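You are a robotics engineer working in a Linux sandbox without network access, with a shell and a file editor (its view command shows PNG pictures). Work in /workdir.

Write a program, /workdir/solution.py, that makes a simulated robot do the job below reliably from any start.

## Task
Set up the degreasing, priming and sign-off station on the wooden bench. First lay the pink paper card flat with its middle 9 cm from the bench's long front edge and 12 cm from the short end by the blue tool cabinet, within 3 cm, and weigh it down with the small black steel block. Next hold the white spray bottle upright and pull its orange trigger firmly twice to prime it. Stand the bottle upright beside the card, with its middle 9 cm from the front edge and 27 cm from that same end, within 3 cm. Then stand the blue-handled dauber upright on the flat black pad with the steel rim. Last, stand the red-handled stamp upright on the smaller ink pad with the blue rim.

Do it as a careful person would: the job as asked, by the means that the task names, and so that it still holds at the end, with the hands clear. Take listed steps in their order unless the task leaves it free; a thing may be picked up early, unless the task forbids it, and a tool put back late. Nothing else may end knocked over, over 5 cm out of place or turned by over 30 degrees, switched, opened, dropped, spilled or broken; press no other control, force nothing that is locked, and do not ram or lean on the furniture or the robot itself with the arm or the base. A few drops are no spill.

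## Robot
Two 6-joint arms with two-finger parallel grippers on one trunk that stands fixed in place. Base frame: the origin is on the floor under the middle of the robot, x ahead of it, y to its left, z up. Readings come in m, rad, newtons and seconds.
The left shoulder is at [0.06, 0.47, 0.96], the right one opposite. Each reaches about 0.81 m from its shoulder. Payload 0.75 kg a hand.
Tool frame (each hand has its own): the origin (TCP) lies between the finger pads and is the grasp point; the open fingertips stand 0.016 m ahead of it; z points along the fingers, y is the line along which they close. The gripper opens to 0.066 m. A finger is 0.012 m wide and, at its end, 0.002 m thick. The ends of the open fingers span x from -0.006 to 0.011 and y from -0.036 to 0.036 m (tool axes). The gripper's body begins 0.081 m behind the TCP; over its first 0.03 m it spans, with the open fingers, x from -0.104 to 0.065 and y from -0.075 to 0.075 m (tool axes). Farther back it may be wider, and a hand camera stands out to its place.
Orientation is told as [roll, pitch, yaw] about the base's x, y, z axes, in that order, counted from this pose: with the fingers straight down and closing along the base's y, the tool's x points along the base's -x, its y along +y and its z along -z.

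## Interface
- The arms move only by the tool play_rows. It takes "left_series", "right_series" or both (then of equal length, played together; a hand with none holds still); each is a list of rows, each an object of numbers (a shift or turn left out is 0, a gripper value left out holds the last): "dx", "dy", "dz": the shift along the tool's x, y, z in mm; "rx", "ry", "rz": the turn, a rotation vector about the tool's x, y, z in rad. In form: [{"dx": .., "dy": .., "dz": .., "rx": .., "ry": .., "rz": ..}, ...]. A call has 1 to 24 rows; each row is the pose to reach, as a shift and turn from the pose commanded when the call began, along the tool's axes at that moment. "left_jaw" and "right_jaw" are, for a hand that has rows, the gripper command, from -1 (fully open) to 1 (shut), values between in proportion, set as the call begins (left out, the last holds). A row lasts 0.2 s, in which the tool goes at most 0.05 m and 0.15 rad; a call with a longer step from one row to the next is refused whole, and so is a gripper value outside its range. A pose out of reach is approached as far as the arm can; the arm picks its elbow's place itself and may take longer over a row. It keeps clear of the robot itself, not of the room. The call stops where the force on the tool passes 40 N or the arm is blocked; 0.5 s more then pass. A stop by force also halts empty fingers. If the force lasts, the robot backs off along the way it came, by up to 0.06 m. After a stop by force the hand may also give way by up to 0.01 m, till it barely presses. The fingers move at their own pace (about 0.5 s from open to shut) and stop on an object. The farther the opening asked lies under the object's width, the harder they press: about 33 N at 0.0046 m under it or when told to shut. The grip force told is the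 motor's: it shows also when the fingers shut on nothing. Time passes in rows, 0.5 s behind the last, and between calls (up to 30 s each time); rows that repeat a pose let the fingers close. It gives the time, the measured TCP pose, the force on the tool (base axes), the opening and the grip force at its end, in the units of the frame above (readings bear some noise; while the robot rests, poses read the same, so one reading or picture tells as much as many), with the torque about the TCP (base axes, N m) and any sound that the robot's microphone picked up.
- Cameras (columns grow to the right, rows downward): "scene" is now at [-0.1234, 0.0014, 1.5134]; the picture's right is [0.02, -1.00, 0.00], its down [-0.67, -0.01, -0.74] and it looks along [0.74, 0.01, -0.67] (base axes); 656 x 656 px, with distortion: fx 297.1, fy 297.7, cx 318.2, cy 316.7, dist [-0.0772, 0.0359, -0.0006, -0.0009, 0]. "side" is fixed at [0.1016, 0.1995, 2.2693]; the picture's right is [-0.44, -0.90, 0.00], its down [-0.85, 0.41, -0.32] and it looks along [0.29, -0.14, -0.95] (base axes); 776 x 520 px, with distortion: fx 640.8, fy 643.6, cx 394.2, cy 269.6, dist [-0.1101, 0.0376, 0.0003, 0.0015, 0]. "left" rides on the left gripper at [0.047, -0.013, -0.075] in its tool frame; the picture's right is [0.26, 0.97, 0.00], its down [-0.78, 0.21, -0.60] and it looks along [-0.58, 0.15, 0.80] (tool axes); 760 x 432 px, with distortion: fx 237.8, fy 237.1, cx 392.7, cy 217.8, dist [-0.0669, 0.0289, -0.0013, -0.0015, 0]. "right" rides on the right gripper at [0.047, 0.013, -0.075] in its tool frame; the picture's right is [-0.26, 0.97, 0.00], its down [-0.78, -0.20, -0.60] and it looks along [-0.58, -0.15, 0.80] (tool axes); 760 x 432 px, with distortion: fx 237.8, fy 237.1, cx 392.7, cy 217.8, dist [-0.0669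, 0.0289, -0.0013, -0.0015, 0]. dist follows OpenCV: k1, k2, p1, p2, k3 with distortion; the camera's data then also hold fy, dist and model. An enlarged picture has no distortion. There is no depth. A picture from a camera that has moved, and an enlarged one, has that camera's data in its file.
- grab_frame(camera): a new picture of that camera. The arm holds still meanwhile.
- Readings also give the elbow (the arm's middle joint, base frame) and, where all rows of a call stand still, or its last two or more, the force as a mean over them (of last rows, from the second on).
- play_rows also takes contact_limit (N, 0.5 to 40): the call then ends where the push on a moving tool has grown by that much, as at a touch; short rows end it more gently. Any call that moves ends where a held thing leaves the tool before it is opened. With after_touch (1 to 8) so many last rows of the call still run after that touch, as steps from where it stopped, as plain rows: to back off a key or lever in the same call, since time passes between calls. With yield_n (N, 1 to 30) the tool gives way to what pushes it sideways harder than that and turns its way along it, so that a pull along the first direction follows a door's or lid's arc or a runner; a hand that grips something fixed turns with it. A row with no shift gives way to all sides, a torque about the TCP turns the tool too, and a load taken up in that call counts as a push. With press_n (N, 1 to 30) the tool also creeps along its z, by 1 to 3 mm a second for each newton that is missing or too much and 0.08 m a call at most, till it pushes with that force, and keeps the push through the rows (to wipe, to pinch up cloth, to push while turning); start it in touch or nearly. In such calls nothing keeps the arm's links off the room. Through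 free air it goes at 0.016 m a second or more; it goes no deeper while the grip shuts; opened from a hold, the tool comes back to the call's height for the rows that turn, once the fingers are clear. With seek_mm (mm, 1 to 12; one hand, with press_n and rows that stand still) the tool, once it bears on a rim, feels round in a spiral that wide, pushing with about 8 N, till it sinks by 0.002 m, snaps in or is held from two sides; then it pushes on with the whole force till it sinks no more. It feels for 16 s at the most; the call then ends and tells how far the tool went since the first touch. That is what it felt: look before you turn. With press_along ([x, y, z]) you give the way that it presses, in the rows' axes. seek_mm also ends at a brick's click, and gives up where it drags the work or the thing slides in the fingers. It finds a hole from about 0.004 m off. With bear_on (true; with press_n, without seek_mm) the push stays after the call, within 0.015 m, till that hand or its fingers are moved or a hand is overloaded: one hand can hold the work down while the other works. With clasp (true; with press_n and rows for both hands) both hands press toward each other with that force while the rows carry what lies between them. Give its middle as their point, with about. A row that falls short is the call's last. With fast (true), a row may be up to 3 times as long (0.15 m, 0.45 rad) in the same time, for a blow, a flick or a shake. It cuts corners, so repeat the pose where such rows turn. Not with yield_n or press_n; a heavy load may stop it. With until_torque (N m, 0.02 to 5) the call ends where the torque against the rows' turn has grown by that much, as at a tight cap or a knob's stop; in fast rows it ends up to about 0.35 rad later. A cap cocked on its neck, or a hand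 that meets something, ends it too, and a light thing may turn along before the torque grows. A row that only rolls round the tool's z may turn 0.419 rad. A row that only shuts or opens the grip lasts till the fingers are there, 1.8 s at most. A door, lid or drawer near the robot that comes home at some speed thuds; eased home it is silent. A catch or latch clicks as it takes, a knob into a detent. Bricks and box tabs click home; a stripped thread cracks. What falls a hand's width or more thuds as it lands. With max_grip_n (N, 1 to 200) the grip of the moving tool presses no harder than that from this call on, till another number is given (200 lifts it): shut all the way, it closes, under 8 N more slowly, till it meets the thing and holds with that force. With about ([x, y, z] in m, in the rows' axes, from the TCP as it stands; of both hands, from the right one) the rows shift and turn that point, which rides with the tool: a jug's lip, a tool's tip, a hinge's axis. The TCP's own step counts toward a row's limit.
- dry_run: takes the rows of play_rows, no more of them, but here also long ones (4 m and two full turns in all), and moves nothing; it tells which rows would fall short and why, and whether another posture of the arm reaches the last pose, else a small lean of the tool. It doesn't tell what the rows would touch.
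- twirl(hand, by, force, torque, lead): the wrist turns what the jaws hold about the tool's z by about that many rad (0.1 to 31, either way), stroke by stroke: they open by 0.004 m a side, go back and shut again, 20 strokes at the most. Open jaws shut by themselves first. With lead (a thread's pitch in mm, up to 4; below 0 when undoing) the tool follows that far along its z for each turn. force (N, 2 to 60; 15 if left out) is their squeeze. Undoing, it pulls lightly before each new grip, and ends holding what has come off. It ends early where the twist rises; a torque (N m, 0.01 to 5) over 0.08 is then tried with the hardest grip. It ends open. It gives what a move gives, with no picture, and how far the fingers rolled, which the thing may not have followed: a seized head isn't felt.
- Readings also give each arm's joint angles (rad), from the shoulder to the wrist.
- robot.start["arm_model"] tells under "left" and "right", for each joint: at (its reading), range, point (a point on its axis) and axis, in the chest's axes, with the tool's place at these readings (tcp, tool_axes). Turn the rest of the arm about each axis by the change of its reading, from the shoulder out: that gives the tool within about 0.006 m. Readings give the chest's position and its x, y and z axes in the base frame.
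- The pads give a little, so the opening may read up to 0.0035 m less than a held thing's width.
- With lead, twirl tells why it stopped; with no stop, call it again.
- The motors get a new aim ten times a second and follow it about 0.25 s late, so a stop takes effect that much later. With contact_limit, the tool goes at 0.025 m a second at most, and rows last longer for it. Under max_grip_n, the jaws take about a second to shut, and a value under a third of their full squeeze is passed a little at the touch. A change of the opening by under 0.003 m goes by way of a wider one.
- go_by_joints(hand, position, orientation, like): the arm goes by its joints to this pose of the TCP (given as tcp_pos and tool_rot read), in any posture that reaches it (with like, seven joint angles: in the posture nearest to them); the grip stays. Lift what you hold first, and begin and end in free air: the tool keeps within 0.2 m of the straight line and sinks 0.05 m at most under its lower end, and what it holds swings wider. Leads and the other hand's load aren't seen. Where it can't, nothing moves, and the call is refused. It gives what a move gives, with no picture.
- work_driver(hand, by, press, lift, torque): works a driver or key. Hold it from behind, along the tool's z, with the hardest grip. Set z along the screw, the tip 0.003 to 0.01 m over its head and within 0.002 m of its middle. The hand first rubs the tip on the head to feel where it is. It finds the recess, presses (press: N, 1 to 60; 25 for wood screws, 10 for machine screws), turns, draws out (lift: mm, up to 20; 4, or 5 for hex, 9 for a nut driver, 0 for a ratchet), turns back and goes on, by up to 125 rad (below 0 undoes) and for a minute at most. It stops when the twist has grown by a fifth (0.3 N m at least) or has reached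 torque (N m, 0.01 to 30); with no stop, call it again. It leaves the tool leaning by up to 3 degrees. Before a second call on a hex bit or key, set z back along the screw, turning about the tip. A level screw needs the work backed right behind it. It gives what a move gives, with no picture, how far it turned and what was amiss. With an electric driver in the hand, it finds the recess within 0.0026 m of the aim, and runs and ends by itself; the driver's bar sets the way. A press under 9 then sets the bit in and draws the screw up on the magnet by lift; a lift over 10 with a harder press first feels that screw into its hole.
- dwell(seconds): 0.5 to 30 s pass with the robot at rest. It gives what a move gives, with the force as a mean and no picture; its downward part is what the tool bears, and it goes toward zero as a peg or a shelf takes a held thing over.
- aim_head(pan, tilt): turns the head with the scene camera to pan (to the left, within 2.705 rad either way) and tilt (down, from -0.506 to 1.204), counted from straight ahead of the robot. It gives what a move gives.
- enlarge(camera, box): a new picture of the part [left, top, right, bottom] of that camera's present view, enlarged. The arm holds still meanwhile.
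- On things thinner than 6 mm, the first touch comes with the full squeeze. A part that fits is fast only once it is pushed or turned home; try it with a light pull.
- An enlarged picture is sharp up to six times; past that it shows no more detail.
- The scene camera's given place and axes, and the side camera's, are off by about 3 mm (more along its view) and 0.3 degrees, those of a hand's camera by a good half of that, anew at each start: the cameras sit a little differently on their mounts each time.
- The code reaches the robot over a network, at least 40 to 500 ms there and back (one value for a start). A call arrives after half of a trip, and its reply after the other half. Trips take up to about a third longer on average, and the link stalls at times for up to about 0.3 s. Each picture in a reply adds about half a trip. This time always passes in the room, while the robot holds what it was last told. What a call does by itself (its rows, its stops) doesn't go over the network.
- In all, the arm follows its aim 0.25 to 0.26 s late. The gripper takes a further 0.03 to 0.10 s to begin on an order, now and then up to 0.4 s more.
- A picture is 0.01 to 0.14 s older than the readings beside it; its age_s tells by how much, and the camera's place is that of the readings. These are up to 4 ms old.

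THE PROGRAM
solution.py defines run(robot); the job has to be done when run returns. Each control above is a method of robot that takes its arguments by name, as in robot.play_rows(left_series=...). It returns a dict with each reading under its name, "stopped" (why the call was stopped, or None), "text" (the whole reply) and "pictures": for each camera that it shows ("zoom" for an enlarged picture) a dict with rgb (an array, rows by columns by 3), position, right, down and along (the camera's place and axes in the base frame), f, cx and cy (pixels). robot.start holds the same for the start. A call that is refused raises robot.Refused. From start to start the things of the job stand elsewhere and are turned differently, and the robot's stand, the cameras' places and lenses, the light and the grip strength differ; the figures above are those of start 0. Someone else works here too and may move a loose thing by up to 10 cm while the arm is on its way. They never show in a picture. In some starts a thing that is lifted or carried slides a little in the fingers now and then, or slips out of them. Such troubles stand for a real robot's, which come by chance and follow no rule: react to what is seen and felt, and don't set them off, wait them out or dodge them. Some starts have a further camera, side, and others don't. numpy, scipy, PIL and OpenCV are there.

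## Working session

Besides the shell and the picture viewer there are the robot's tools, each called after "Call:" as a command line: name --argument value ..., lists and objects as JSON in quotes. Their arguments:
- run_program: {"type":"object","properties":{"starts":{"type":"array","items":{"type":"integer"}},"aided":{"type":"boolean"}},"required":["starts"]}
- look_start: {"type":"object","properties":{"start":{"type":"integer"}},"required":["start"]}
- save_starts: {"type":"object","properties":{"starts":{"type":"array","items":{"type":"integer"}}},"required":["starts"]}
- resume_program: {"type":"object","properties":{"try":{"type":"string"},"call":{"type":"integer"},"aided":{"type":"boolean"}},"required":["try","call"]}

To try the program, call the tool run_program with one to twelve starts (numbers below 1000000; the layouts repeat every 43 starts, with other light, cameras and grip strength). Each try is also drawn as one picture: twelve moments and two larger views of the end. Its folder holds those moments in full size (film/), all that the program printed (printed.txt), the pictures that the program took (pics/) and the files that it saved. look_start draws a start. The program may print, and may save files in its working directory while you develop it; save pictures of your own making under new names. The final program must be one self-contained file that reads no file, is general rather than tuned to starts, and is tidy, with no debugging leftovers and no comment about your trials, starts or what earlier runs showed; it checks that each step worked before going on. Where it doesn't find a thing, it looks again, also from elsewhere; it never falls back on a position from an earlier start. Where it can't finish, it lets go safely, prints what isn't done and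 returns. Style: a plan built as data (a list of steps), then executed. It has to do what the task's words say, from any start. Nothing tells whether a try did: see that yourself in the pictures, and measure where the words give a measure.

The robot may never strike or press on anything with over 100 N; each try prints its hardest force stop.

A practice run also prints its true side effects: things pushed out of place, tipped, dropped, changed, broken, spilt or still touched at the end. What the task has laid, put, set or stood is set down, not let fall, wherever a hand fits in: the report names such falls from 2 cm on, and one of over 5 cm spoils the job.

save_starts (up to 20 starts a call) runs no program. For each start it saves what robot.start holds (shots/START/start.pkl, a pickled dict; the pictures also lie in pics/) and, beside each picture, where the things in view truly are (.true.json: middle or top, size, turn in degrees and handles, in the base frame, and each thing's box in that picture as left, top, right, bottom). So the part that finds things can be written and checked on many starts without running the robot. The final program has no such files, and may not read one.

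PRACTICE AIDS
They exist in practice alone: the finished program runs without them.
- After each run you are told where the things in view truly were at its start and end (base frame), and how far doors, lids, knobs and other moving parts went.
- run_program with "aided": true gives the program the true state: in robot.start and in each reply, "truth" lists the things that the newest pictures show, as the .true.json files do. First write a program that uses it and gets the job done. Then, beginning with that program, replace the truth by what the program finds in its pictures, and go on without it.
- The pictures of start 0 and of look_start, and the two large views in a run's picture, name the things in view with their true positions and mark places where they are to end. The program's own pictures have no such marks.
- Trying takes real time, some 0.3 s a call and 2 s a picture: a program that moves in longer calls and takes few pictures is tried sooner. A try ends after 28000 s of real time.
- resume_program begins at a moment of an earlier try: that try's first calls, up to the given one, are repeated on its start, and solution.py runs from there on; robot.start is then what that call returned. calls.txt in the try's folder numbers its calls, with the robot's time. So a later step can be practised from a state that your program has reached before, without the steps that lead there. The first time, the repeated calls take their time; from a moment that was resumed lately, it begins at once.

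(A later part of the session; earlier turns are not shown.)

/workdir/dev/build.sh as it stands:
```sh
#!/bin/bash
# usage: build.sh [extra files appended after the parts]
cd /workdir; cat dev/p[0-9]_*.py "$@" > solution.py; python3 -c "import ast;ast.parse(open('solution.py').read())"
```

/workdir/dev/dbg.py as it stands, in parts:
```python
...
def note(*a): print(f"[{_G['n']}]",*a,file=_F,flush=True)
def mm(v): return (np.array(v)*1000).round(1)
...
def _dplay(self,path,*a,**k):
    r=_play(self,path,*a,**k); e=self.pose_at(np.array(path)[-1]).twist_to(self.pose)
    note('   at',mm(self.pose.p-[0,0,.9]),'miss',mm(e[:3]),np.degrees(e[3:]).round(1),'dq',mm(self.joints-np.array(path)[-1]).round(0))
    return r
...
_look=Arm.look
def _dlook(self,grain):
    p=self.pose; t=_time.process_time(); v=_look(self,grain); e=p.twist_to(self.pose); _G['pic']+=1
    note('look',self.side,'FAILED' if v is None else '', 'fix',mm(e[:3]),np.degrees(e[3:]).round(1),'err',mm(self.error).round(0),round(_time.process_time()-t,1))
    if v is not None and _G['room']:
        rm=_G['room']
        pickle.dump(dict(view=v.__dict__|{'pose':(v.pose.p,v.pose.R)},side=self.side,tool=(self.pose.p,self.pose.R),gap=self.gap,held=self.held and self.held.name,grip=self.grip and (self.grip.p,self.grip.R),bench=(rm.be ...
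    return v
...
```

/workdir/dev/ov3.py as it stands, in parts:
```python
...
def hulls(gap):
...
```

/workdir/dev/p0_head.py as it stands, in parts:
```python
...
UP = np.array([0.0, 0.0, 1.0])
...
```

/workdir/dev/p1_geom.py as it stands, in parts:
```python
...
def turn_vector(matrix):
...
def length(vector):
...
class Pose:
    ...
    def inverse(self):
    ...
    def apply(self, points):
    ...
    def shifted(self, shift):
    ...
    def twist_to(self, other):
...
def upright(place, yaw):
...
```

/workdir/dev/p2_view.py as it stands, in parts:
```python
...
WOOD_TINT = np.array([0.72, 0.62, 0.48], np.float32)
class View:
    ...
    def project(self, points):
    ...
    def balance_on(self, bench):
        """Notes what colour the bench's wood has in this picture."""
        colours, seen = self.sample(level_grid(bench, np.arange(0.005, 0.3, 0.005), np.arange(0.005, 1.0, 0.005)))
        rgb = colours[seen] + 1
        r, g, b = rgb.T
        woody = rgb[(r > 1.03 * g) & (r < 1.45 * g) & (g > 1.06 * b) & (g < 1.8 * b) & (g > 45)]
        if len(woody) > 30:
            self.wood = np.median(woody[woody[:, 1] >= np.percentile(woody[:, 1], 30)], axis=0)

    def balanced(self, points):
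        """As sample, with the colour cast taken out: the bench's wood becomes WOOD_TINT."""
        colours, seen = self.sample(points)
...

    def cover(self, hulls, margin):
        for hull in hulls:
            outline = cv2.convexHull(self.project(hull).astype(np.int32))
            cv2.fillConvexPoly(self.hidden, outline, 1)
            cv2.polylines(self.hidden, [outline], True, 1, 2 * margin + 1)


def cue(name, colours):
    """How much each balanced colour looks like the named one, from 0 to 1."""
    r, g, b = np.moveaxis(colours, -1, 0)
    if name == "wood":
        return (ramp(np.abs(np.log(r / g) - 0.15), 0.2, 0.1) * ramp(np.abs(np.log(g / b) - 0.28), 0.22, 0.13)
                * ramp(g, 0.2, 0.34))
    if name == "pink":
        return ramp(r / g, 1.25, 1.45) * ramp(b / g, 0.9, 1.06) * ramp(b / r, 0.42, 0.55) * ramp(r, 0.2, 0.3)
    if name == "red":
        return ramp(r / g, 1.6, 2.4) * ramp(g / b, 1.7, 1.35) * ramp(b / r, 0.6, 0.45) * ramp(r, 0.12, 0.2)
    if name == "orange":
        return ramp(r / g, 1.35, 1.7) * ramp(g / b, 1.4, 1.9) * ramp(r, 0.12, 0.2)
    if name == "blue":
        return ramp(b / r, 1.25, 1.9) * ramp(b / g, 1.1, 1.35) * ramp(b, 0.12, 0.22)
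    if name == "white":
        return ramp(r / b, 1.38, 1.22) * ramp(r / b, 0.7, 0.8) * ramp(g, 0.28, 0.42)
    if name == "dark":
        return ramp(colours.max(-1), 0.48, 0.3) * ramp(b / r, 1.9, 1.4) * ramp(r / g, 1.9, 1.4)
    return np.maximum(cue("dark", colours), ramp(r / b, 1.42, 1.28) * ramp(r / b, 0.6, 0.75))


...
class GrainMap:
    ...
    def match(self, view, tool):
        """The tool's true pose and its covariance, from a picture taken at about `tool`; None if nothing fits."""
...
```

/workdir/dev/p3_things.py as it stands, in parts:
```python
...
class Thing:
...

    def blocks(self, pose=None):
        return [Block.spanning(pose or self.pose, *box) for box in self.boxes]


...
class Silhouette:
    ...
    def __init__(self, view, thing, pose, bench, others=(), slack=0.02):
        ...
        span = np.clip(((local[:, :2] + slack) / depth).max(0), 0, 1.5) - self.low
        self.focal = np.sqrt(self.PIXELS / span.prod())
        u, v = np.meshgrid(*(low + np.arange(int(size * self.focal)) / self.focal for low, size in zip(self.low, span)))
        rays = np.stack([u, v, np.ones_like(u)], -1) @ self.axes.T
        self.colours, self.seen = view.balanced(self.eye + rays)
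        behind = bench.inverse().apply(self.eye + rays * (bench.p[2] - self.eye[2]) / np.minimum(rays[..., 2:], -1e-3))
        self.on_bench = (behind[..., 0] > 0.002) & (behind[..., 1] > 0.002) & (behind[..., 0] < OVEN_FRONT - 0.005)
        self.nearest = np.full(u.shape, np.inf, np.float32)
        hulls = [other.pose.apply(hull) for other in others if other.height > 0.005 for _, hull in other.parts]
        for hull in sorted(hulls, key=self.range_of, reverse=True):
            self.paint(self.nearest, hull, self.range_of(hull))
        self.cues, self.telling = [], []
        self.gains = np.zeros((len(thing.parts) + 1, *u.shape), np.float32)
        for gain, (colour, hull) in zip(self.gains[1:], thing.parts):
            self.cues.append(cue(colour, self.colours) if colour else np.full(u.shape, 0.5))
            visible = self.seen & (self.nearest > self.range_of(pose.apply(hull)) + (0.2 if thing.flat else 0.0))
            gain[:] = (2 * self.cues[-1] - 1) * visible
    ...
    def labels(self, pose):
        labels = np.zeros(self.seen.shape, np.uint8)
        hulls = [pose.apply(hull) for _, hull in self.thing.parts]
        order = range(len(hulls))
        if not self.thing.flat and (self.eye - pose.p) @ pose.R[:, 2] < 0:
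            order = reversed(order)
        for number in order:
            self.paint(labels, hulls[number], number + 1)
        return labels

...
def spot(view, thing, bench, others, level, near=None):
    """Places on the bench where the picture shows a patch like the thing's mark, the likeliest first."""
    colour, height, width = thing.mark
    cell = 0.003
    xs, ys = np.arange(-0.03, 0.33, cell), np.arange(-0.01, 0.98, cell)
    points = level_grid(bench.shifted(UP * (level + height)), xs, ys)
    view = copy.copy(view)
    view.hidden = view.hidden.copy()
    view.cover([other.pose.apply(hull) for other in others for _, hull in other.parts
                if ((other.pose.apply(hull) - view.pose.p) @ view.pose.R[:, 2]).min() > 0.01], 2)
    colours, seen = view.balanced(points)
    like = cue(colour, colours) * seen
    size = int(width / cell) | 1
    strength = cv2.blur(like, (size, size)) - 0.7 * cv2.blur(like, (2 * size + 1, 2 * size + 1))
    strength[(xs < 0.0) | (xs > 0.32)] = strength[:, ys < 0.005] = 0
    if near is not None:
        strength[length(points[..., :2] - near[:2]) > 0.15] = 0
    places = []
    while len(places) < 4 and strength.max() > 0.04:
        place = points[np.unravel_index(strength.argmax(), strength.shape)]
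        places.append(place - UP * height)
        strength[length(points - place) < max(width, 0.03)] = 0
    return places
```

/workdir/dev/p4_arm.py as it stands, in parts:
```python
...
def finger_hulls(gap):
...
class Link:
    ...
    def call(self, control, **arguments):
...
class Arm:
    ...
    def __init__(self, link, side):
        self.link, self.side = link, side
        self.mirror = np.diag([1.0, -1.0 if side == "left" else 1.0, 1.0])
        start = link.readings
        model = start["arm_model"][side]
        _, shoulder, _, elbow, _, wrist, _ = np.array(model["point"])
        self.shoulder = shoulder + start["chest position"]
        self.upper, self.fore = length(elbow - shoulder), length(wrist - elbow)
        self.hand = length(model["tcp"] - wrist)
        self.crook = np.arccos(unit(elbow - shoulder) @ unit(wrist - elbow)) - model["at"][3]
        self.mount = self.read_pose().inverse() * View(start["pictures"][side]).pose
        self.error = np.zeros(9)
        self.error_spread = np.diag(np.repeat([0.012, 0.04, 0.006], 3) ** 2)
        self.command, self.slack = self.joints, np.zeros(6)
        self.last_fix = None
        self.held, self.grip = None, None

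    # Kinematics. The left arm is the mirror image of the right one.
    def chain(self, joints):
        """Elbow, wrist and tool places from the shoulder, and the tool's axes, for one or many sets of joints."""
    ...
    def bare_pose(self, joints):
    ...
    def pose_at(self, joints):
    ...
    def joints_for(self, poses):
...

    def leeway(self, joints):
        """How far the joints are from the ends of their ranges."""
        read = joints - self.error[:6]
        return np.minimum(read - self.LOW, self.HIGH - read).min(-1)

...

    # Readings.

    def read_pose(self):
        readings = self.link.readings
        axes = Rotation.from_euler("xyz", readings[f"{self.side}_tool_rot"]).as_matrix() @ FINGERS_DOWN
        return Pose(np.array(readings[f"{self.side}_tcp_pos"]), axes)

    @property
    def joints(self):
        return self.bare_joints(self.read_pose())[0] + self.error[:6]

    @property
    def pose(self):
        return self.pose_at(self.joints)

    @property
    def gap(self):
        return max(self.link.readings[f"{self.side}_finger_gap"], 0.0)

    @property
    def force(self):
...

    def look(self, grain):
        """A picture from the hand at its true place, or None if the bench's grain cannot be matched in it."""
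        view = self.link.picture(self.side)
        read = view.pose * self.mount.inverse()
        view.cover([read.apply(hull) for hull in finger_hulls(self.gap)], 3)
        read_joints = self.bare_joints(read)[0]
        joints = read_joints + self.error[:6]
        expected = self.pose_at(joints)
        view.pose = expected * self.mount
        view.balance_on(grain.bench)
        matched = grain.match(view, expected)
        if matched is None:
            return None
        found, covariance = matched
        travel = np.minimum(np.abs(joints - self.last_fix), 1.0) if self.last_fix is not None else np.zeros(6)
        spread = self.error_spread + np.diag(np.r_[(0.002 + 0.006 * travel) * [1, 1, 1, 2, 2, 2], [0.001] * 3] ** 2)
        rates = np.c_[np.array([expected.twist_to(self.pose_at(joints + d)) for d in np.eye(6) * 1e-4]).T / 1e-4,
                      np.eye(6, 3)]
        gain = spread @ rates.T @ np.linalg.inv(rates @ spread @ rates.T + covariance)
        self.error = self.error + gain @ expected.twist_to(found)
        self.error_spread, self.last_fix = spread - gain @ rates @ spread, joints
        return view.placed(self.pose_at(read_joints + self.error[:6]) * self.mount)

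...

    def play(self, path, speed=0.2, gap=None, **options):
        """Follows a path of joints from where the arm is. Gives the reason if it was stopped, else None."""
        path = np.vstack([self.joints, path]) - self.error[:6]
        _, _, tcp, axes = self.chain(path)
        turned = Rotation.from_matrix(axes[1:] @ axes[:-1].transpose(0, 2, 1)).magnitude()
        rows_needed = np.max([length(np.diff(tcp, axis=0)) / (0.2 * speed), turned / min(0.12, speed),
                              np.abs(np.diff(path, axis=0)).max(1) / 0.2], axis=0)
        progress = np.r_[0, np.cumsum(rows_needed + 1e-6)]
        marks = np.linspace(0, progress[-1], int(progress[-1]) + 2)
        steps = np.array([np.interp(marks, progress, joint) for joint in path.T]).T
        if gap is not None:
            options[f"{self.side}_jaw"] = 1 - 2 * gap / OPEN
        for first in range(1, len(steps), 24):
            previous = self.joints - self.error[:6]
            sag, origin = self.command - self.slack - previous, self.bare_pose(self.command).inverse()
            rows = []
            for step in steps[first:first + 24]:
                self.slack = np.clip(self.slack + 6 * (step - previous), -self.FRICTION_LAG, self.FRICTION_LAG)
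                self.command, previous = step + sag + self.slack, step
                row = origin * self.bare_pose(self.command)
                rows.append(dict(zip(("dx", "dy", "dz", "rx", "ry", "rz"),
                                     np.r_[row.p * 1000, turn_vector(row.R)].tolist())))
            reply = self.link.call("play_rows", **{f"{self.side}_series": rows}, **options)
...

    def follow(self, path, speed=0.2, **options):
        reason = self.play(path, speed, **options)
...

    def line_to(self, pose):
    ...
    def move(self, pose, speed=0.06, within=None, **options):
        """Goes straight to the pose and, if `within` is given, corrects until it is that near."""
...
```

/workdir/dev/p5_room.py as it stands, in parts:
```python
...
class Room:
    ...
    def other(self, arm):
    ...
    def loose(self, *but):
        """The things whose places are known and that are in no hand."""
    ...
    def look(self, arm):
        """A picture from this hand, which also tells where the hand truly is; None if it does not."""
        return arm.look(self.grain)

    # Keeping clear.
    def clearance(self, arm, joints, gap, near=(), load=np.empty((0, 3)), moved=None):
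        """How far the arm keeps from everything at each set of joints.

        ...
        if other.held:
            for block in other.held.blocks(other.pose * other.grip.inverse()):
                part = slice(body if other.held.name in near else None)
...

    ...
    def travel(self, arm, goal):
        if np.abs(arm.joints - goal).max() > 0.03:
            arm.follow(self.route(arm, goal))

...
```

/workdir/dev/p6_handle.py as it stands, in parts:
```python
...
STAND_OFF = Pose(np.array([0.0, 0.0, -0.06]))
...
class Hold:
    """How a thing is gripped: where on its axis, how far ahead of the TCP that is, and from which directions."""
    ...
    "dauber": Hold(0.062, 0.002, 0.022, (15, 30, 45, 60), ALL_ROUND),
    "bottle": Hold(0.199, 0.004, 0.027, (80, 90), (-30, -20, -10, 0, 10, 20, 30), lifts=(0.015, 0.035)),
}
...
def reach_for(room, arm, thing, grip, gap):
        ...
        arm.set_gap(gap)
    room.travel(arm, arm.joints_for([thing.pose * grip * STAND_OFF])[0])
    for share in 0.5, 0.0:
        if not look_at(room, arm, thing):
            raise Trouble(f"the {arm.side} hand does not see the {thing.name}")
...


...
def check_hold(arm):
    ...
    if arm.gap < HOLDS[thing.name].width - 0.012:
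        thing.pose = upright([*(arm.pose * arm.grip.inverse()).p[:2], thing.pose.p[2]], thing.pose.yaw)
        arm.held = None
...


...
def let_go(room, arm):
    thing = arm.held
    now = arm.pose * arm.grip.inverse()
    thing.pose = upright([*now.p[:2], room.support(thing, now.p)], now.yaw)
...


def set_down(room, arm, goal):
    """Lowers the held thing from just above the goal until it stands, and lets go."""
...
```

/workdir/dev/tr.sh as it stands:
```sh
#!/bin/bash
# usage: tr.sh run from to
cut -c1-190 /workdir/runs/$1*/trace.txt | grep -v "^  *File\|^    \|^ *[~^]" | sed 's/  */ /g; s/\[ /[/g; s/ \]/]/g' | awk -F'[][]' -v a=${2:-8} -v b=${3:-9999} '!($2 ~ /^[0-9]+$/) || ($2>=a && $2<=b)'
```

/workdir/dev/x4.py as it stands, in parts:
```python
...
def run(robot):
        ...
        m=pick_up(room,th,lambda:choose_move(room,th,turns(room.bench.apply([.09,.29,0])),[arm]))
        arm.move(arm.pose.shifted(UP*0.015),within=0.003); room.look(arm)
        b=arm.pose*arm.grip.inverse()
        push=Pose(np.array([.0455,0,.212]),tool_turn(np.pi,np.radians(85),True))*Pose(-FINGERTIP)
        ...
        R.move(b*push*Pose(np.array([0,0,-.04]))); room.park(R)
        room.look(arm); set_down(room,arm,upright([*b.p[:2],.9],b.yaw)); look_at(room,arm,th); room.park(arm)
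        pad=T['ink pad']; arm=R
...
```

View /workdir/m.png

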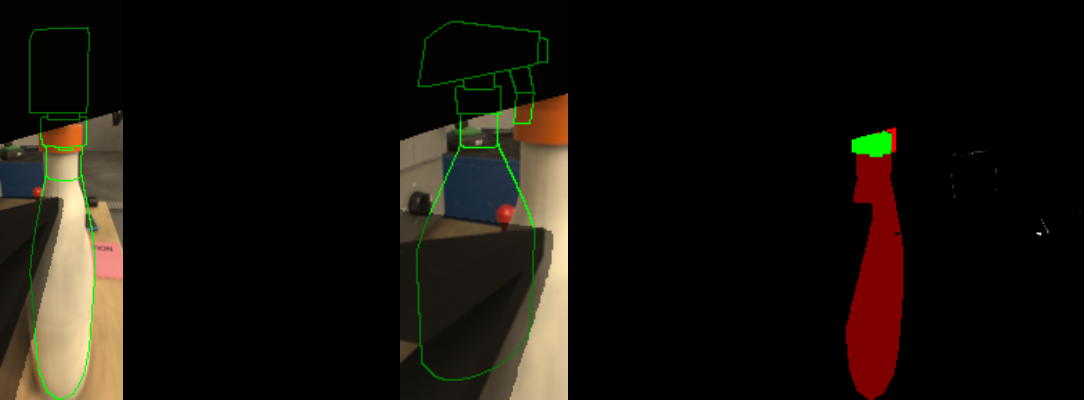

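```bash
cd /workdir; python3 - <<'E'
s=open('dev/p2_view.py').read()
s=s.replace('''        if len(woody) > 30:
            self.wood = np.median(woody[woody[:, 1] >= np.percentile(woody[:, 1], 30)], axis=0)
''','''        if len(woody) > 30:
            warmth = np.log(woody[:, 0] / woody[:, 2])
            woody = woody[warmth > np.percentile(warmth, 85) - 0.14]
            self.wood = np.median(woody[woody[:, 1] >= np.percentile(woody[:, 1], 30)], axis=0)
''')
old=s[s.index("    def cover(self, hulls, margin):"):s.index("def cue(name")]
new='''    def covered(self, hulls, margin=3):
        """The same picture with these convex bodies marked as hiding what is behind them."""
        view = copy.copy(self)
        view.hidden = self.hidden.copy()
        for hull in hulls:
            hull = hull[(hull - self.pose.p) @ self.pose.R[:, 2] > 0.003]
            if len(hull):
                outline = cv2.convexHull(self.project(hull).astype(np.int32))
                cv2.fillConvexPoly(view.hidden, outline, 1)
                cv2.polylines(view.hidden, [outline], True, 1, 2 * margin + 1)
        return view


'''
s=s.replace(old,new)
open('dev/p2_view.py','w').write(s)

s=open('dev/p3_things.py').read()
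old=s[s.index("    view = copy.copy(view)\n"):s.index("    like = cue(colour, colours) * seen")]
s=s.replace(old,"    colours, seen = view.covered([hull for other in others for hull in other.hulls()], 2).balanced(points)\n")
s=s.replace('''    def blocks(self, pose=None):
''','''    def hulls(self, pose=None):
        return [(pose or self.pose).apply(hull) for _, hull in self.parts]

    def blocks(self, pose=None):
''')
s=s.replace("hulls = [other.pose.apply(hull) for other in others if other.height > 0.005 for _, hull in other.parts]","hulls = [hull for other in others if other.height > 0.005 for hull in other.hulls()]")
s=s.replace("hulls = [pose.apply(hull) for _, hull in self.thing.parts]","hulls = self.thing.hulls(pose)")
open('dev/p3_things.py','w').write(s)

s=open('dev/p4_arm.py').read()
s=s.replace("def look(self, grain):","def look(self, grain, clutter):")
s=s.replace('''cannot be matched in it."""
''','''cannot be matched in it.

        `clutter` are the hulls of things that may hide the bench.
        """
''')
s=s.replace("        view.cover([read.apply(hull) for hull in finger_hulls(self.gap)], 3)\n","        view = view.covered([read.apply(hull) for hull in finger_hulls(self.gap)])\n")
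s=s.replace('''        view.balance_on(grain.bench)
        matched = grain.match(view, expected)
''','''        bare = view.covered(clutter)
        bare.wood = self.wood
        bare.balance_on(grain.bench)
        view.wood = self.wood = bare.wood
        matched = grain.match(bare, expected)
''')
s=s.replace("        self.last_fix = None\n","        self.last_fix = None\n        self.wood = WOOD_TINT * 230\n")
s=s.replace('''    @property
    def force(self):''','''    @property
    def held_pose(self):
        return self.pose * self.grip.inverse()

    @property
    def force(self):''')
open('dev/p4_arm.py','w').write(s)

s=open('dev/p5_room.py').read()
s=s.replace("        return arm.look(self.grain)\n","""        clutter = [hull for thing in self.loose() for hull in thing.hulls()]
        clutter += [hull for hand in self.arms.values() if hand.held for hull in hand.held.hulls(hand.held_pose)]
        return arm.look(self.grain, clutter)
""").replace("other.pose * other.grip.inverse()","other.held_pose")
open('dev/p5_room.py','w').write(s)

s=open('dev/p6_handle.py').read()
s=s.replace('''    room.travel(arm, arm.joints_for([thing.pose * grip * STAND_OFF])[0])
    for share in 0.5, 0.0:
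''','''    far = arm.joints_for([thing.pose * grip * Pose(STAND_OFF.p * share) for share in (2.0, 1.5, 1.0)])
    usable = (arm.leeway(far) > 0) & (np.abs(far - far[-1]).max(1) < 1.0)
    room.travel(arm, far[np.argmax(np.minimum(room.clearance(arm, far, gap), 0.04) * usable)])
    for share in 0.9, 0.4, 0.0:
''').replace("(arm.pose * arm.grip.inverse())","arm.held_pose").replace("now = arm.pose * arm.grip.inverse()","now = arm.held_pose")
open('dev/p6_handle.py','w').write(s)
s=open('dev/dbg.py').read()
s=s.replace("def _dlook(self,grain):","def _dlook(self,*a):").replace("v=_look(self,grain)","v=_look(self,*a)")
open('dev/dbg.py','w').write(s)
s=open('dev/p5_room.py').read()
s=s.replace("np.abs(arm.joints - goal).max() > 0.03","np.abs(arm.joints - goal).max() > 0.06")
open('dev/p5_room.py','w').write(s)
E
bash dev/build.sh dev/dbg.py dev/x4.py
```

```text
(no output)
```

Call:
run_program --starts '[41]' --aided true

```text
start 41: the program ran to its end; ended at 31 s after 21 calls; force stops 1, the hardest at 40 N; side effects: spray is still touched; picture: runs/014_start41/film.png
truly, at the start (base frame, m): index card middle [0.4, -0.13, 0.901], turned -180.0 degrees; fitting bench top top [0.68, 0.85, 0.9], turned -90.0 degrees; setting block middle [0.38, -0.32, 0.912], turned -180.0 degrees; spray bottle middle [0.431, -0.031, 1.035], turned 90.0 degrees; spray bottle trigger middle [0.431, -0.067, 1.125], turned to -0.0 degrees (shut 0.0, open 20.0); primer dauber middle [0.386, 0.412, 0.942], turned -12.0 degrees; primer pad middle [0.423, 0.217, 0.909], turned 17.0 degrees; rubber stamp middle [0.518, -0.256, 0.939], turned 115.0 degrees; ink pad middle [0.421, -0.221, 0.907], turned -168.0 degrees; plastic cup middle [0.45, 0.56, 0.95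], turned -180.0 degrees; adhesive nozzle middle [0.59, 0.505, 0.93], turned -180.0 degrees; adhesive nozzle middle [0.62, 0.585, 0.93], turned -180.0 degrees; kitchen scale tare button middle [0.414, 0.725, 0.919], slid to -0.0 (shut 0.0, open 0.002); sponge middle [0.65, 0.4, 0.916]; measuring jug middle [0.63, 0.24, 0.972], turned 20.0 degrees; adhesive nozzle middle [0.695, 0.53, 0.93], turned -180.0 degrees
truly, at the end (base frame, m): index card middle [0.4, -0.13, 0.901], turned -180.0 degrees; fitting bench top top [0.68, 0.85, 0.9], turned -90.0 degrees; setting block middle [0.38, -0.32, 0.912], turned -180.0 degrees; spray bottle middle [0.431, -0.032, 1.039], turned 90.0 degrees; spray bottle trigger middle [0.432, -0.069, 1.129], turned to -0.0 degrees (shut 0.0, open 20.0); primer dauber middle [0.386, 0.412, 0.942], turned -12.0 degrees; primer pad middle [0.423, 0.217, 0.909], turned 17.0 degrees; rubber stamp middle [0.518, -0.256, 0.939], turned 115.0 degrees; ink pad middle [0.421, -0.221, 0.907], turned -168.0 degrees; warming oven door middle [0.661, -0.134, 1.215], turned to 0.0 degrees (shut 0.0, open 110.0); warming oven heat dial middle [0.644, -0.24, 0.972], turned to -0.0 degrees (shut 0.0, open 270.0); measuring jug middle [0.63, 0.24, 0.972], turned 20.0 degrees; right fitting bench drawer middle [0.547, 0.111, 0.777], slid to 0.0 (shut 0.0, open 0.465)
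truly, parts that move: spray bottle trigger turns from 0 (shut) to 20 (open) degrees: -0 at the start, -0 to -0 on the way, -0 at the end; kitchen scale tare button slides from 0 (shut) to 2 (open) mm: -0 at the start, -0 to -0 on the way, -0 at the end; warming oven door turns from 0 (shut) to 110 (open) degrees: 0 at the start, 0 to 0 on the way, 0 at the end; warming oven heat dial turns from 0 (shut) to 270 (open) degrees: -0 at the start, -0 to -0 on the way, -0 at the end; right fitting bench drawer slides from 0 (shut) to 465 (open) mm: 0 at the start, 0 to 0 on the way, 0 at the end
tion.py", line 809, in follow
    raise Trouble(f"the {self.side} arm was stopped: {reason}")
<run_path>.Trouble: the left arm was stopped: stopped in row 1 (left hand): the force on the tool passed its limit at 40 N (the readings are from after the stop); the commanded pose is now the measured one
```

```bash
cd /workdir; bash dev/tr.sh 014 8 | sed 's/ dq .*//; s/ err \[.*//' | head -130
```

```text
[8] play l 1 {'left_jaw': -0.79} t 13.0 F [2.2, 3.3, -1.1] gap 0.059 0.0 
[9] play l 20 t 17.6 F [-8.9, 6.2, 0.8] gap 0.059 0.0 
[9] at [418.4 90.4 186.8] miss [-6. -10.2 -9.2] [1.3 0.8 -1.9]
[10] look left fix [-16.7 -4.9 -12.5] [2.1 -1.2 -3.9]
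[10] fit bottle 0.71 0.53 moved [0.8 1.5] 5 true [-0.1 9.3]
[11] play l 5 t 20.2 F [-9.3, 8.6, 0.1] gap 0.059 0.1 
[11] at [421.6 36.2 194.9] miss [-1.5 0.5 -1.1] [0.1 0. -0.2]
[12] look left fix [0.2 -2. 0.3] [0.3 0.4 -0.1]
[12] fit bottle 0.71 0.57 moved [0. 1.2] -3 true [-0.1 10.5]
[13] play l 3 t 22.2 F [-12.0, 8.4, 0.6] gap 0.059 0.1 
[13] at [428.3 6.6 193.5] miss [-0.3 -0.8 -2.5] [0.3 0.2 -0.1]
[14] look left fix [-0.2 -0.5 0.3] [0. -0. 0.1]
[14] fit bottle 0.66 0.48 moved [-0.4 -0.3] -8 true [-0.4 10.1]
[15] play l 3 t 24.1 F [-13.3, 9.7, -1.6] gap 0.059 0.2 
[15] at [431.8 -17.3 196.7] miss [1. -0.4 0.7] [0.1 -0.1 0.4]
[16] play l 1 {'left_jaw': 1.0} t 25.7 F [-13.7, 8.5, -0.2] gap 0.0318 32.6 
[17] play l 2 t 26.7 F [-1.1, 1.4, -11.2] gap 0.0318 32.9 
[17] at [433.2 -18.7 196.8] miss [1.2 -0.8 -14.6] [1.3 0.4 -0.1]
[18] play l 2 t 27.8 F [6.8, -3.0, -15.0] gap 0.0318 32.4 
[18] at [432.3 -20. 198.8] miss [0.3 -2.2 -12.5] [0.9 0.9 -0.1]
[19] play l 2 t 28.8 F [9.1, -6.9, -18.6] gap 0.0318 33.4 
[19] at [434.7 -17.8 200.] miss [2.7 0.1 -11.3] [0.8 1.2 0.2]
[20] play l 1 t 29.7 F [13.5, -9.6, -18.7] gap 0.0318 32.9 
[20] at [433.7 -19.3 204.9] miss [1.7 -1.4 -6.4] [0.1 0.2 -0.1]
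[21] play l 1 t 30.9 F [-1.0, 1.0, -2.5] gap 0.0318 33.1 stopped in row 1 (left hand): the force on the tool passed its limit at 40 N (the readings are from after the stop); the commanded p
[21] at [432.7 -19.6 200.5] miss [0.7 -1.7 -10.8] [1.2 0.5 -0.3]
[21] TROUBLE the left arm was stopped: stopped in row 1 (left hand): the force on the tool passed its limit at 40 N (the readings are from after the stop); the commanded pose is now the meas
[21] Traceback (most recent call last):
<run_path>.Trouble: the left arm was stopped: stopped in row 1 (left hand): the force on the tool passed its limit at 40 N (the readings are from after the stop); the commanded pose is now t
```

```bash
cd /workdir; grep -a " at \[" runs/014*/trace.txt | tail -7 | sed 's/  */ /g'; grep -a "stopped in" runs/014*/trace.txt | head -1 | cut -c60-; python3 dev/looks.py 014 2 640 12 14; ls runs/014*/film
```

```text
[13] at [428.3 6.6 193.5] miss [-0.3 -0.8 -2.5] [ 0.3 0.2 -0.1] dq [ 1. 3. -0. -4. -1. 3.]
[15] at [431.8 -17.3 196.7] miss [ 1. -0.4 0.7] [ 0.1 -0.1 0.4] dq [ 1. -1. -1. 1. -8. -0.]
[17] at [433.2 -18.7 196.8] miss [ 1.2 -0.8 -14.6] [ 1.3 0.4 -0.1] dq [ -0. 16. 7. -12. -2. -6.]
[18] at [432.3 -20. 198.8] miss [ 0.3 -2.2 -12.5] [ 0.9 0.9 -0.1] dq [ 3. 16. 6. -3. -2. 0.]
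[19] at [434.7 -17.8 200. ] miss [ 2.7 0.1 -11.3] [0.8 1.2 0.2] dq [-3. 15. 6. -1. -0. 4.]
[20] at [433.7 -19.3 204.9] miss [ 1.7 -1.4 -6.4] [ 0.1 0.2 -0.1] dq [-0. 15. -4. 4. 4. -8.]
[21] at [432.7 -19.6 200.5] miss [ 0.7 -1.7 -10.8] [ 1.2 0.5 -0.3] dq [ 1. 15. -2. -17. -1. 7.]
topped in row 1 (left hand): the force on the tool passed its limit at 40 N (the readings are from after the stop); the commanded pose is now the measured one {'stops so far': '1, the hardest at 40 N', 'stopped in row 1 (left hand)': 'the force on the tool passed its limit at 40 N (the readings are from after the stop); the commanded pose is now the measured one'}
00_0s.png
01_7s.png
02_7s.png
03_13s.png
04_13s.png
05_20s.png
06_20s.png
07_26s.png
08_26s.png
09_31s.png
10_31s.png
11_31s.png
```

View /workdir/runs/014_start41/film.png

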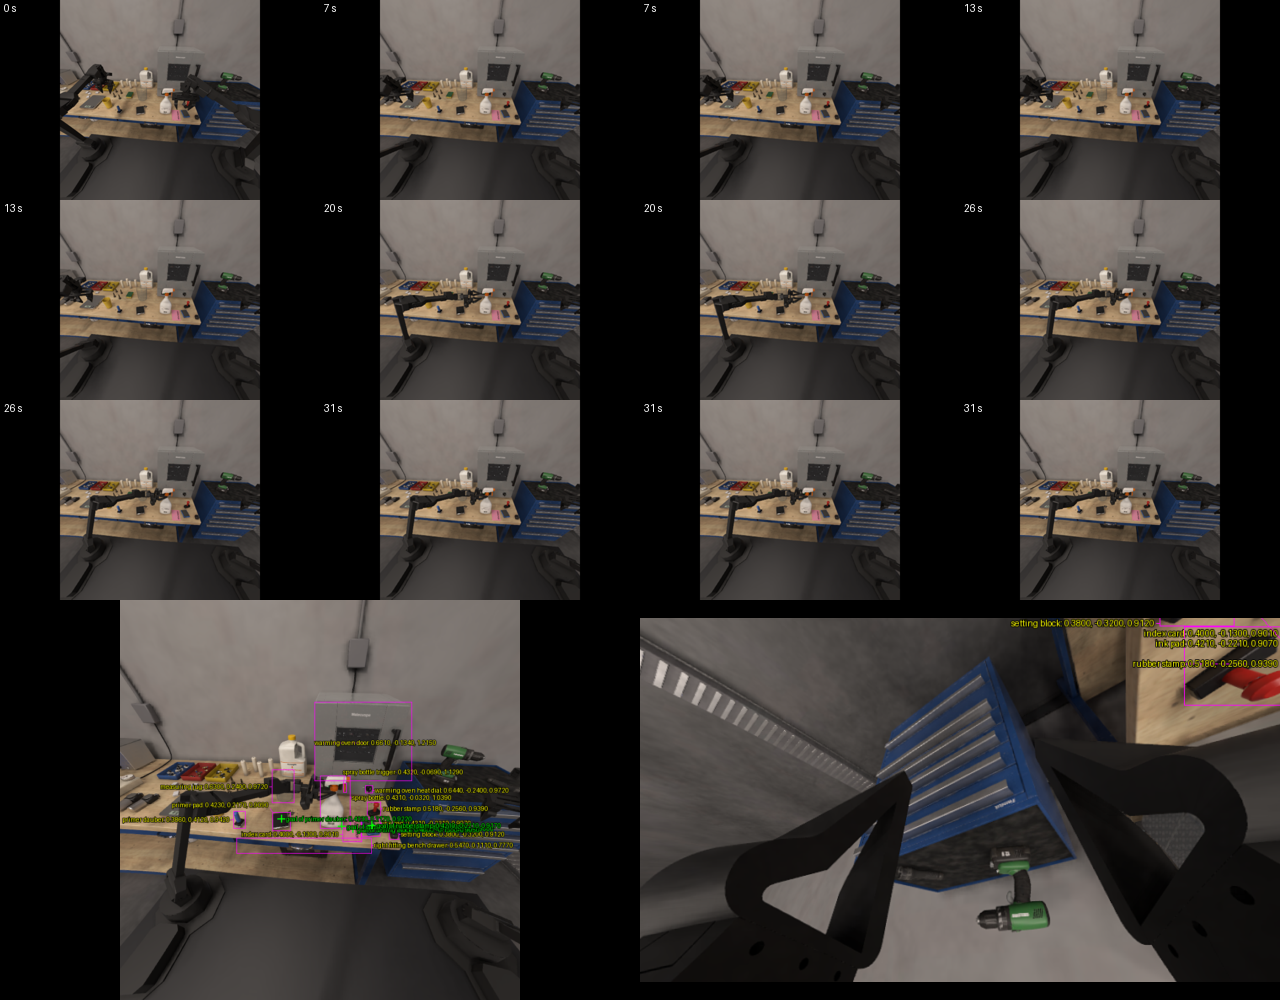

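```bash
cd /workdir; python3 - <<'E'
s=open('dev/p4_arm.py').read()
s=s.replace("    REST = ","    GIVE = np.array([0.0, 16, 6, 20, 12, 0.0]) * 0.001\n    REST = ")
s=s.replace('''    def leeway(self, joints):''','''    def rates(self, joints):
        """The tool's twist for a turn of each joint."""
        here = self.bare_pose(joints)
        return np.array([here.twist_to(self.bare_pose(joints + step)) for step in np.eye(6) * 1e-4]).T / 1e-4

    def leeway(self, joints):''')
s=s.replace('''        rates = np.c_[np.array([expected.twist_to(self.pose_at(joints + d)) for d in np.eye(6) * 1e-4]).T / 1e-4,
                      np.eye(6, 3)]
''','''        rates = np.c_[self.rates(joints), np.eye(6, 3)]
''')
s=s.replace('''    @property
    def held_pose(self):''','''    @property
    def sag(self):
        """By how much the joints' aims lead them, apart from friction: this is what bears a load."""
        return self.command - self.slack - (self.joints - self.error[:6])

    @property
    def held_pose(self):''')
old=s[s.index("    def play(self, path"):s.index("    def follow(")]
new='''    def play(self, path, speed=0.2, sag=None, **options):
        """Follows a path of joints from where the arm is. Gives the reason if it was stopped, else None.

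        The aims lead the joints by their friction and by the present sag, which changes to `sag` if that is given.
        """
        path = np.vstack([self.joints, path]) - self.error[:6]
        _, _, tcp, axes = self.chain(path)
        turned = Rotation.from_matrix(axes[1:] @ axes[:-1].transpose(0, 2, 1)).magnitude()
        rows_needed = np.max([length(np.diff(tcp, axis=0)) / (0.2 * speed), turned / min(0.12, speed),
                              np.abs(np.diff(path, axis=0)).max(1) / 0.2], axis=0)
        progress = np.r_[0, np.cumsum(rows_needed + 1e-6)]
        count = max(int(progress[-1]) + 1, 2 if sag is None else 6)
        steps = np.array([np.interp(np.linspace(0, progress[-1], count + 1)[1:], progress, joint) for joint in path.T]).T
        for chunk in np.array_split(steps, (count + 23) // 24):
            previous, origin = self.joints - self.error[:6], self.bare_pose(self.command).inverse()
            rows = []
            for step, lead in zip(chunk, np.linspace(self.sag, self.sag if sag is None else sag, len(chunk) + 1)[1:]):
                self.slack = np.clip(self.slack + 6 * (step - previous), -self.FRICTION_LAG, self.FRICTION_LAG)
                self.command, previous = step + lead + self.slack, step
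                row = origin * self.bare_pose(self.command)
                rows.append(dict(zip(("dx", "dy", "dz", "rx", "ry", "rz"),
                                     np.r_[row.p * 1000, turn_vector(row.R)].tolist())))
            reply = self.link.call("play_rows", **{f"{self.side}_series": rows}, **options)
            reason = reply["stopped"] or next((key for key in reply if "out of reach" in key), None)
            if reason:
                self.command, self.slack = self.joints - self.error[:6], np.zeros(6)
                return reason
        return None

'''
s=s.replace(old,new)
open('dev/p4_arm.py','w').write(s)
s=open('dev/p6_handle.py').read()
s=s.replace("Hold(0.199, 0.004, 0.027,","Hold(0.194, 0.004, 0.027,")
open('dev/p6_handle.py','w').write(s)
s=open('dev/dbg.py').read()
s=s.replace("mm(self.joints-np.array(path)[-1]).round(0))","mm(self.joints-np.array(path)[-1]).round(0),'lead',mm(self.command-self.joints+self.error[:6]).round(0))")
open('dev/dbg.py','w').write(s)
s=open('dev/x4.py').read()
s=s.replace("        arm.move(arm.pose.shifted(UP*0.015),within=0.003); room.look(arm)\n","""        sag0=arm.sag; note('rates',arm.rates(arm.joints)[2],arm.joints); P=arm.pose
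        arm.move(P.shifted(UP*0.015),sag=sag0+6*arm.GIVE*arm.rates(arm.joints)[2])
        for d in ((0,0,.03),(0,0,.045),(0,0,.03),(0,0,.015),(.012,-.016,.015),(0,0,.015)): arm.play(arm.line_to(P.shifted(d)),0.04)
        room.look(arm)
""")
s=s.replace("room.look(arm); set_down(room,arm,upright([*b.p[:2],.9],b.yaw));","room.look(arm); arm.move(upright([*b.p[:2],.898],b.yaw)*arm.grip,speed=0.03,sag=sag0); note(arm.pose.p); let_go(room,arm);")
open('dev/x4.py','w').write(s)
E
bash dev/build.sh dev/dbg.py dev/x4.py
```

```text
(no output)
```

Call:
run_program --starts '[41]' --aided true

```text
start 41: the program ran to its end; ended at 42 s after 27 calls; force stops 2, the hardest at 40 N; side effects: spray is still touched; picture: runs/015_start41/film.png
truly, at the start (base frame, m): index card middle [0.4, -0.13, 0.901], turned -180.0 degrees; fitting bench top top [0.68, 0.85, 0.9], turned -90.0 degrees; setting block middle [0.38, -0.32, 0.912], turned -180.0 degrees; spray bottle middle [0.431, -0.031, 1.035], turned 90.0 degrees; spray bottle trigger middle [0.431, -0.067, 1.125], turned to -0.0 degrees (shut 0.0, open 20.0); primer dauber middle [0.386, 0.412, 0.942], turned -12.0 degrees; primer pad middle [0.423, 0.217, 0.909], turned 17.0 degrees; rubber stamp middle [0.518, -0.256, 0.939], turned 115.0 degrees; ink pad middle [0.421, -0.221, 0.907], turned -168.0 degrees; plastic cup middle [0.45, 0.56, 0.95], turned -180.0 degrees; adhesive nozzle middle [0.59, 0.505, 0.93], turned -180.0 degrees; adhesive nozzle middle [0.62, 0.585, 0.93], turned -180.0 degrees; kitchen scale tare button middle [0.414, 0.725, 0.919], slid to -0.0 (shut 0.0, open 0.002); sponge middle [0.65, 0.4, 0.916]; measuring jug middle [0.63, 0.24, 0.972], turned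 20.0 degrees; adhesive nozzle middle [0.695, 0.53, 0.93], turned -180.0 degrees
truly, at the end (base frame, m): index card middle [0.4, -0.13, 0.901], turned -180.0 degrees; fitting bench top top [0.68, 0.85, 0.9], turned -90.0 degrees; setting block middle [0.38, -0.32, 0.912], turned -180.0 degrees; spray bottle middle [0.432, -0.032, 1.036], turned 90.0 degrees; spray bottle trigger middle [0.433, -0.068, 1.127], turned to -0.0 degrees (shut 0.0, open 20.0); primer dauber middle [0.386, 0.412, 0.942], turned -12.0 degrees; primer pad middle [0.423, 0.217, 0.909], turned 17.0 degrees; rubber stamp middle [0.518, -0.256, 0.939], turned 115.0 degrees; ink pad middle [0.421, -0.221, 0.907], turned -168.0 degrees; warming oven door middle [0.661, -0.134, 1.215], turned to 0.0 degrees (shut 0.0, open 110.0); warming oven heat dial middle [0.644, -0.24, 0.972], turned to -0.0 degrees (shut 0.0, open 270.0); measuring jug middle [0.63, 0.24, 0.972], turned 20.0 degrees; right fitting bench drawer middle [0.547, 0.111, 0.777], slid to 0.0 (shut 0.0, open 0.465)
truly, parts that move: spray bottle trigger turns from 0 (shut) to 20 (open) degrees: -0 at the start, -0 to -0 on the way, -0 at the end; kitchen scale tare button slides from 0 (shut) to 2 (open) mm: -0 at the start, -0 to -0 on the way, -0 at the end; warming oven door turns from 0 (shut) to 110 (open) degrees: 0 at the start, 0 to 0 on the way, 0 at the end; warming oven heat dial turns from 0 (shut) to 270 (open) degrees: -0 at the start, -0 to -0 on the way, -0 at the end; right fitting bench drawer slides from 0 (shut) to 465 (open) mm: 0 at the start, 0 to 0 on the way, 0 at the end
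  File "solution.py", line 548, in fit_thing
    silhouette = Silhouette(view, thing, guess, bench, others)
  File "solution.py", line 451, in __init__
    self.thing, self.eye = thing, view.pose.p
                                  ^^^^^^^^^
AttributeError: 'NoneType' object has no attribute 'pose'
```

```bash
cd /workdir; bash dev/tr.sh 015 15 | sed 's/ err \[.*//; s/\. / /g; s/\.\]/]/g' | head -100
```

```text
[15] play l 3 t 24.1 F [-12.8, 9.9, -1.2] gap 0.059 0.2 
[15] at [429.5 -18.4 191.1] miss [0.6 -0.9 0.1] [-0.1 -0 -0.1] dq [0 4 -6 -0 0 2] lead [1 6 -7 11 12 -0]
[16] play l 1 {'left_jaw': 1.0} t 25.6 F [-11.0, 8.2, 0.4] gap 0.0287 32.5 
[16] rates [-0 -0.589 -0.394 0.155 0.082 0] [0.644 0.496 1.43 1.804 1.015 1.148]
[17] play l 6 t 27.5 F [16.3, -10.4, -24.8] gap 0.0287 32.8 
[17] at [430 -19.8 193.2] miss [0.1 -0.8 -12.3] [0.6 0.7 -0] dq [1 14 13 6 2 -13] lead [0 -97 -28 26 5 9]
[18] play l 4 t 29.1 F [-2.3, 1.9, -3.9] gap 0.0287 33.3 stopped in row 4 (left hand): the force on the tool passed its limit at 40 N (the readings are from after the stop); the commanded p
[18] at [431.4 -21.7 199.5] miss [1.5 -2.8 -21] [1.8 0.8 -0.6] dq [0 30 1 -19 5 -1] lead [0 0 0 0 -0 0]
[19] play l 5 t 30.8 F [5.1, -4.9, -17.8] gap 0.0287 33.3 {'stops so far': '1, the hardest at 40 N'}
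[19] at [437.4 -21.6 206] miss [7.6 -2.7 -29.5] [2.1 2.3 0.4] dq [-4 44 6 -7 -4 5] lead [1 -58 -14 2 0 -1]
[20] play l 3 t 32.2 F [-7.6, 4.8, -6.3] gap 0.0287 32.8 stopped in row 3 (left hand): the force on the tool passed its limit at 40 N (the readings are from after the stop); the commanded p
[20] at [431.6 -21.3 198.3] miss [1.7 -2.3 -22.1] [2.1 0.9 -0.5] dq [-0 30 3 -22 2 2] lead [0 0 0 0 -0 0]
[21] play l 2 t 33.3 F [10.3, -6.3, -4.5] gap 0.0287 32.7 {'stops so far': '2, the hardest at 40 N'}
[21] at [431.4 -19.9 195.9] miss [1.5 -0.9 -9.6] [0.6 0.6 -0] dq [-0 15 2 -0 0 -3] lead [0 -29 6 5 4 -2]
[22] play l 3 t 34.5 F [-16.8, 14.8, -9.0] gap 0.0287 32.8 {'stops so far': '2, the hardest at 40 N'}
[22] at [443.7 -34.5 204.6] miss [1.8 0.5 -0.9] [0.3 0.3 0.1] dq [-2 3 -4 -6 -2 10] lead [6 -3 -6 1 -3 -2]
[23] play l 3 t 35.8 F [20.2, -17.1, -9.9] gap 0.0287 33.0 {'stops so far': '2, the hardest at 40 N'}
[23] at [431.7 -21.6 191.1] miss [1.8 -2.6 -14.3] [0.5 0.8 0.4] dq [4 21 10 16 -6 -20] lead [-4 -52 -0 -5 12 8]
[24] look left FAILED fix [0 0 0] [0 0 0]
[25] play r 1 {'right_jaw': 0.88} t 37.4 F [0.2, 2.4, -3.3] gap 0.0031 0.0 {'stops so far': '2, the hardest at 40 N'}
[26] play r 20 t 42.1 F [-8.6, -5.2, 0.0] gap 0.0031 0.1 {'stops so far': '2, the hardest at 40 N'}
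[26] at [412.1 -111.9 208.6] miss [-16.3 14 -5.2] [-1.1 1.7 3.5] dq [37 8 -8 -31 17 39] lead [10 12 -7 9 -14 7]
[27] look right FAILED fix [0 0 0] [0 0 0]
[27] Traceback (most recent call last):
AttributeError: 'NoneType' object has no attribute 'pose'
```

```bash
cd /workdir; ls runs/015*/pics | grep png | tail -4; rm -f m.png; python3 dev/mont.py m.png 2 640 $(ls runs/015*/pics/*left.png | tail -1) $(ls runs/015*/pics/*right.png | tail -1)
```

```text
015_left.png
017_left.png
029_left.png
034_right.png
```

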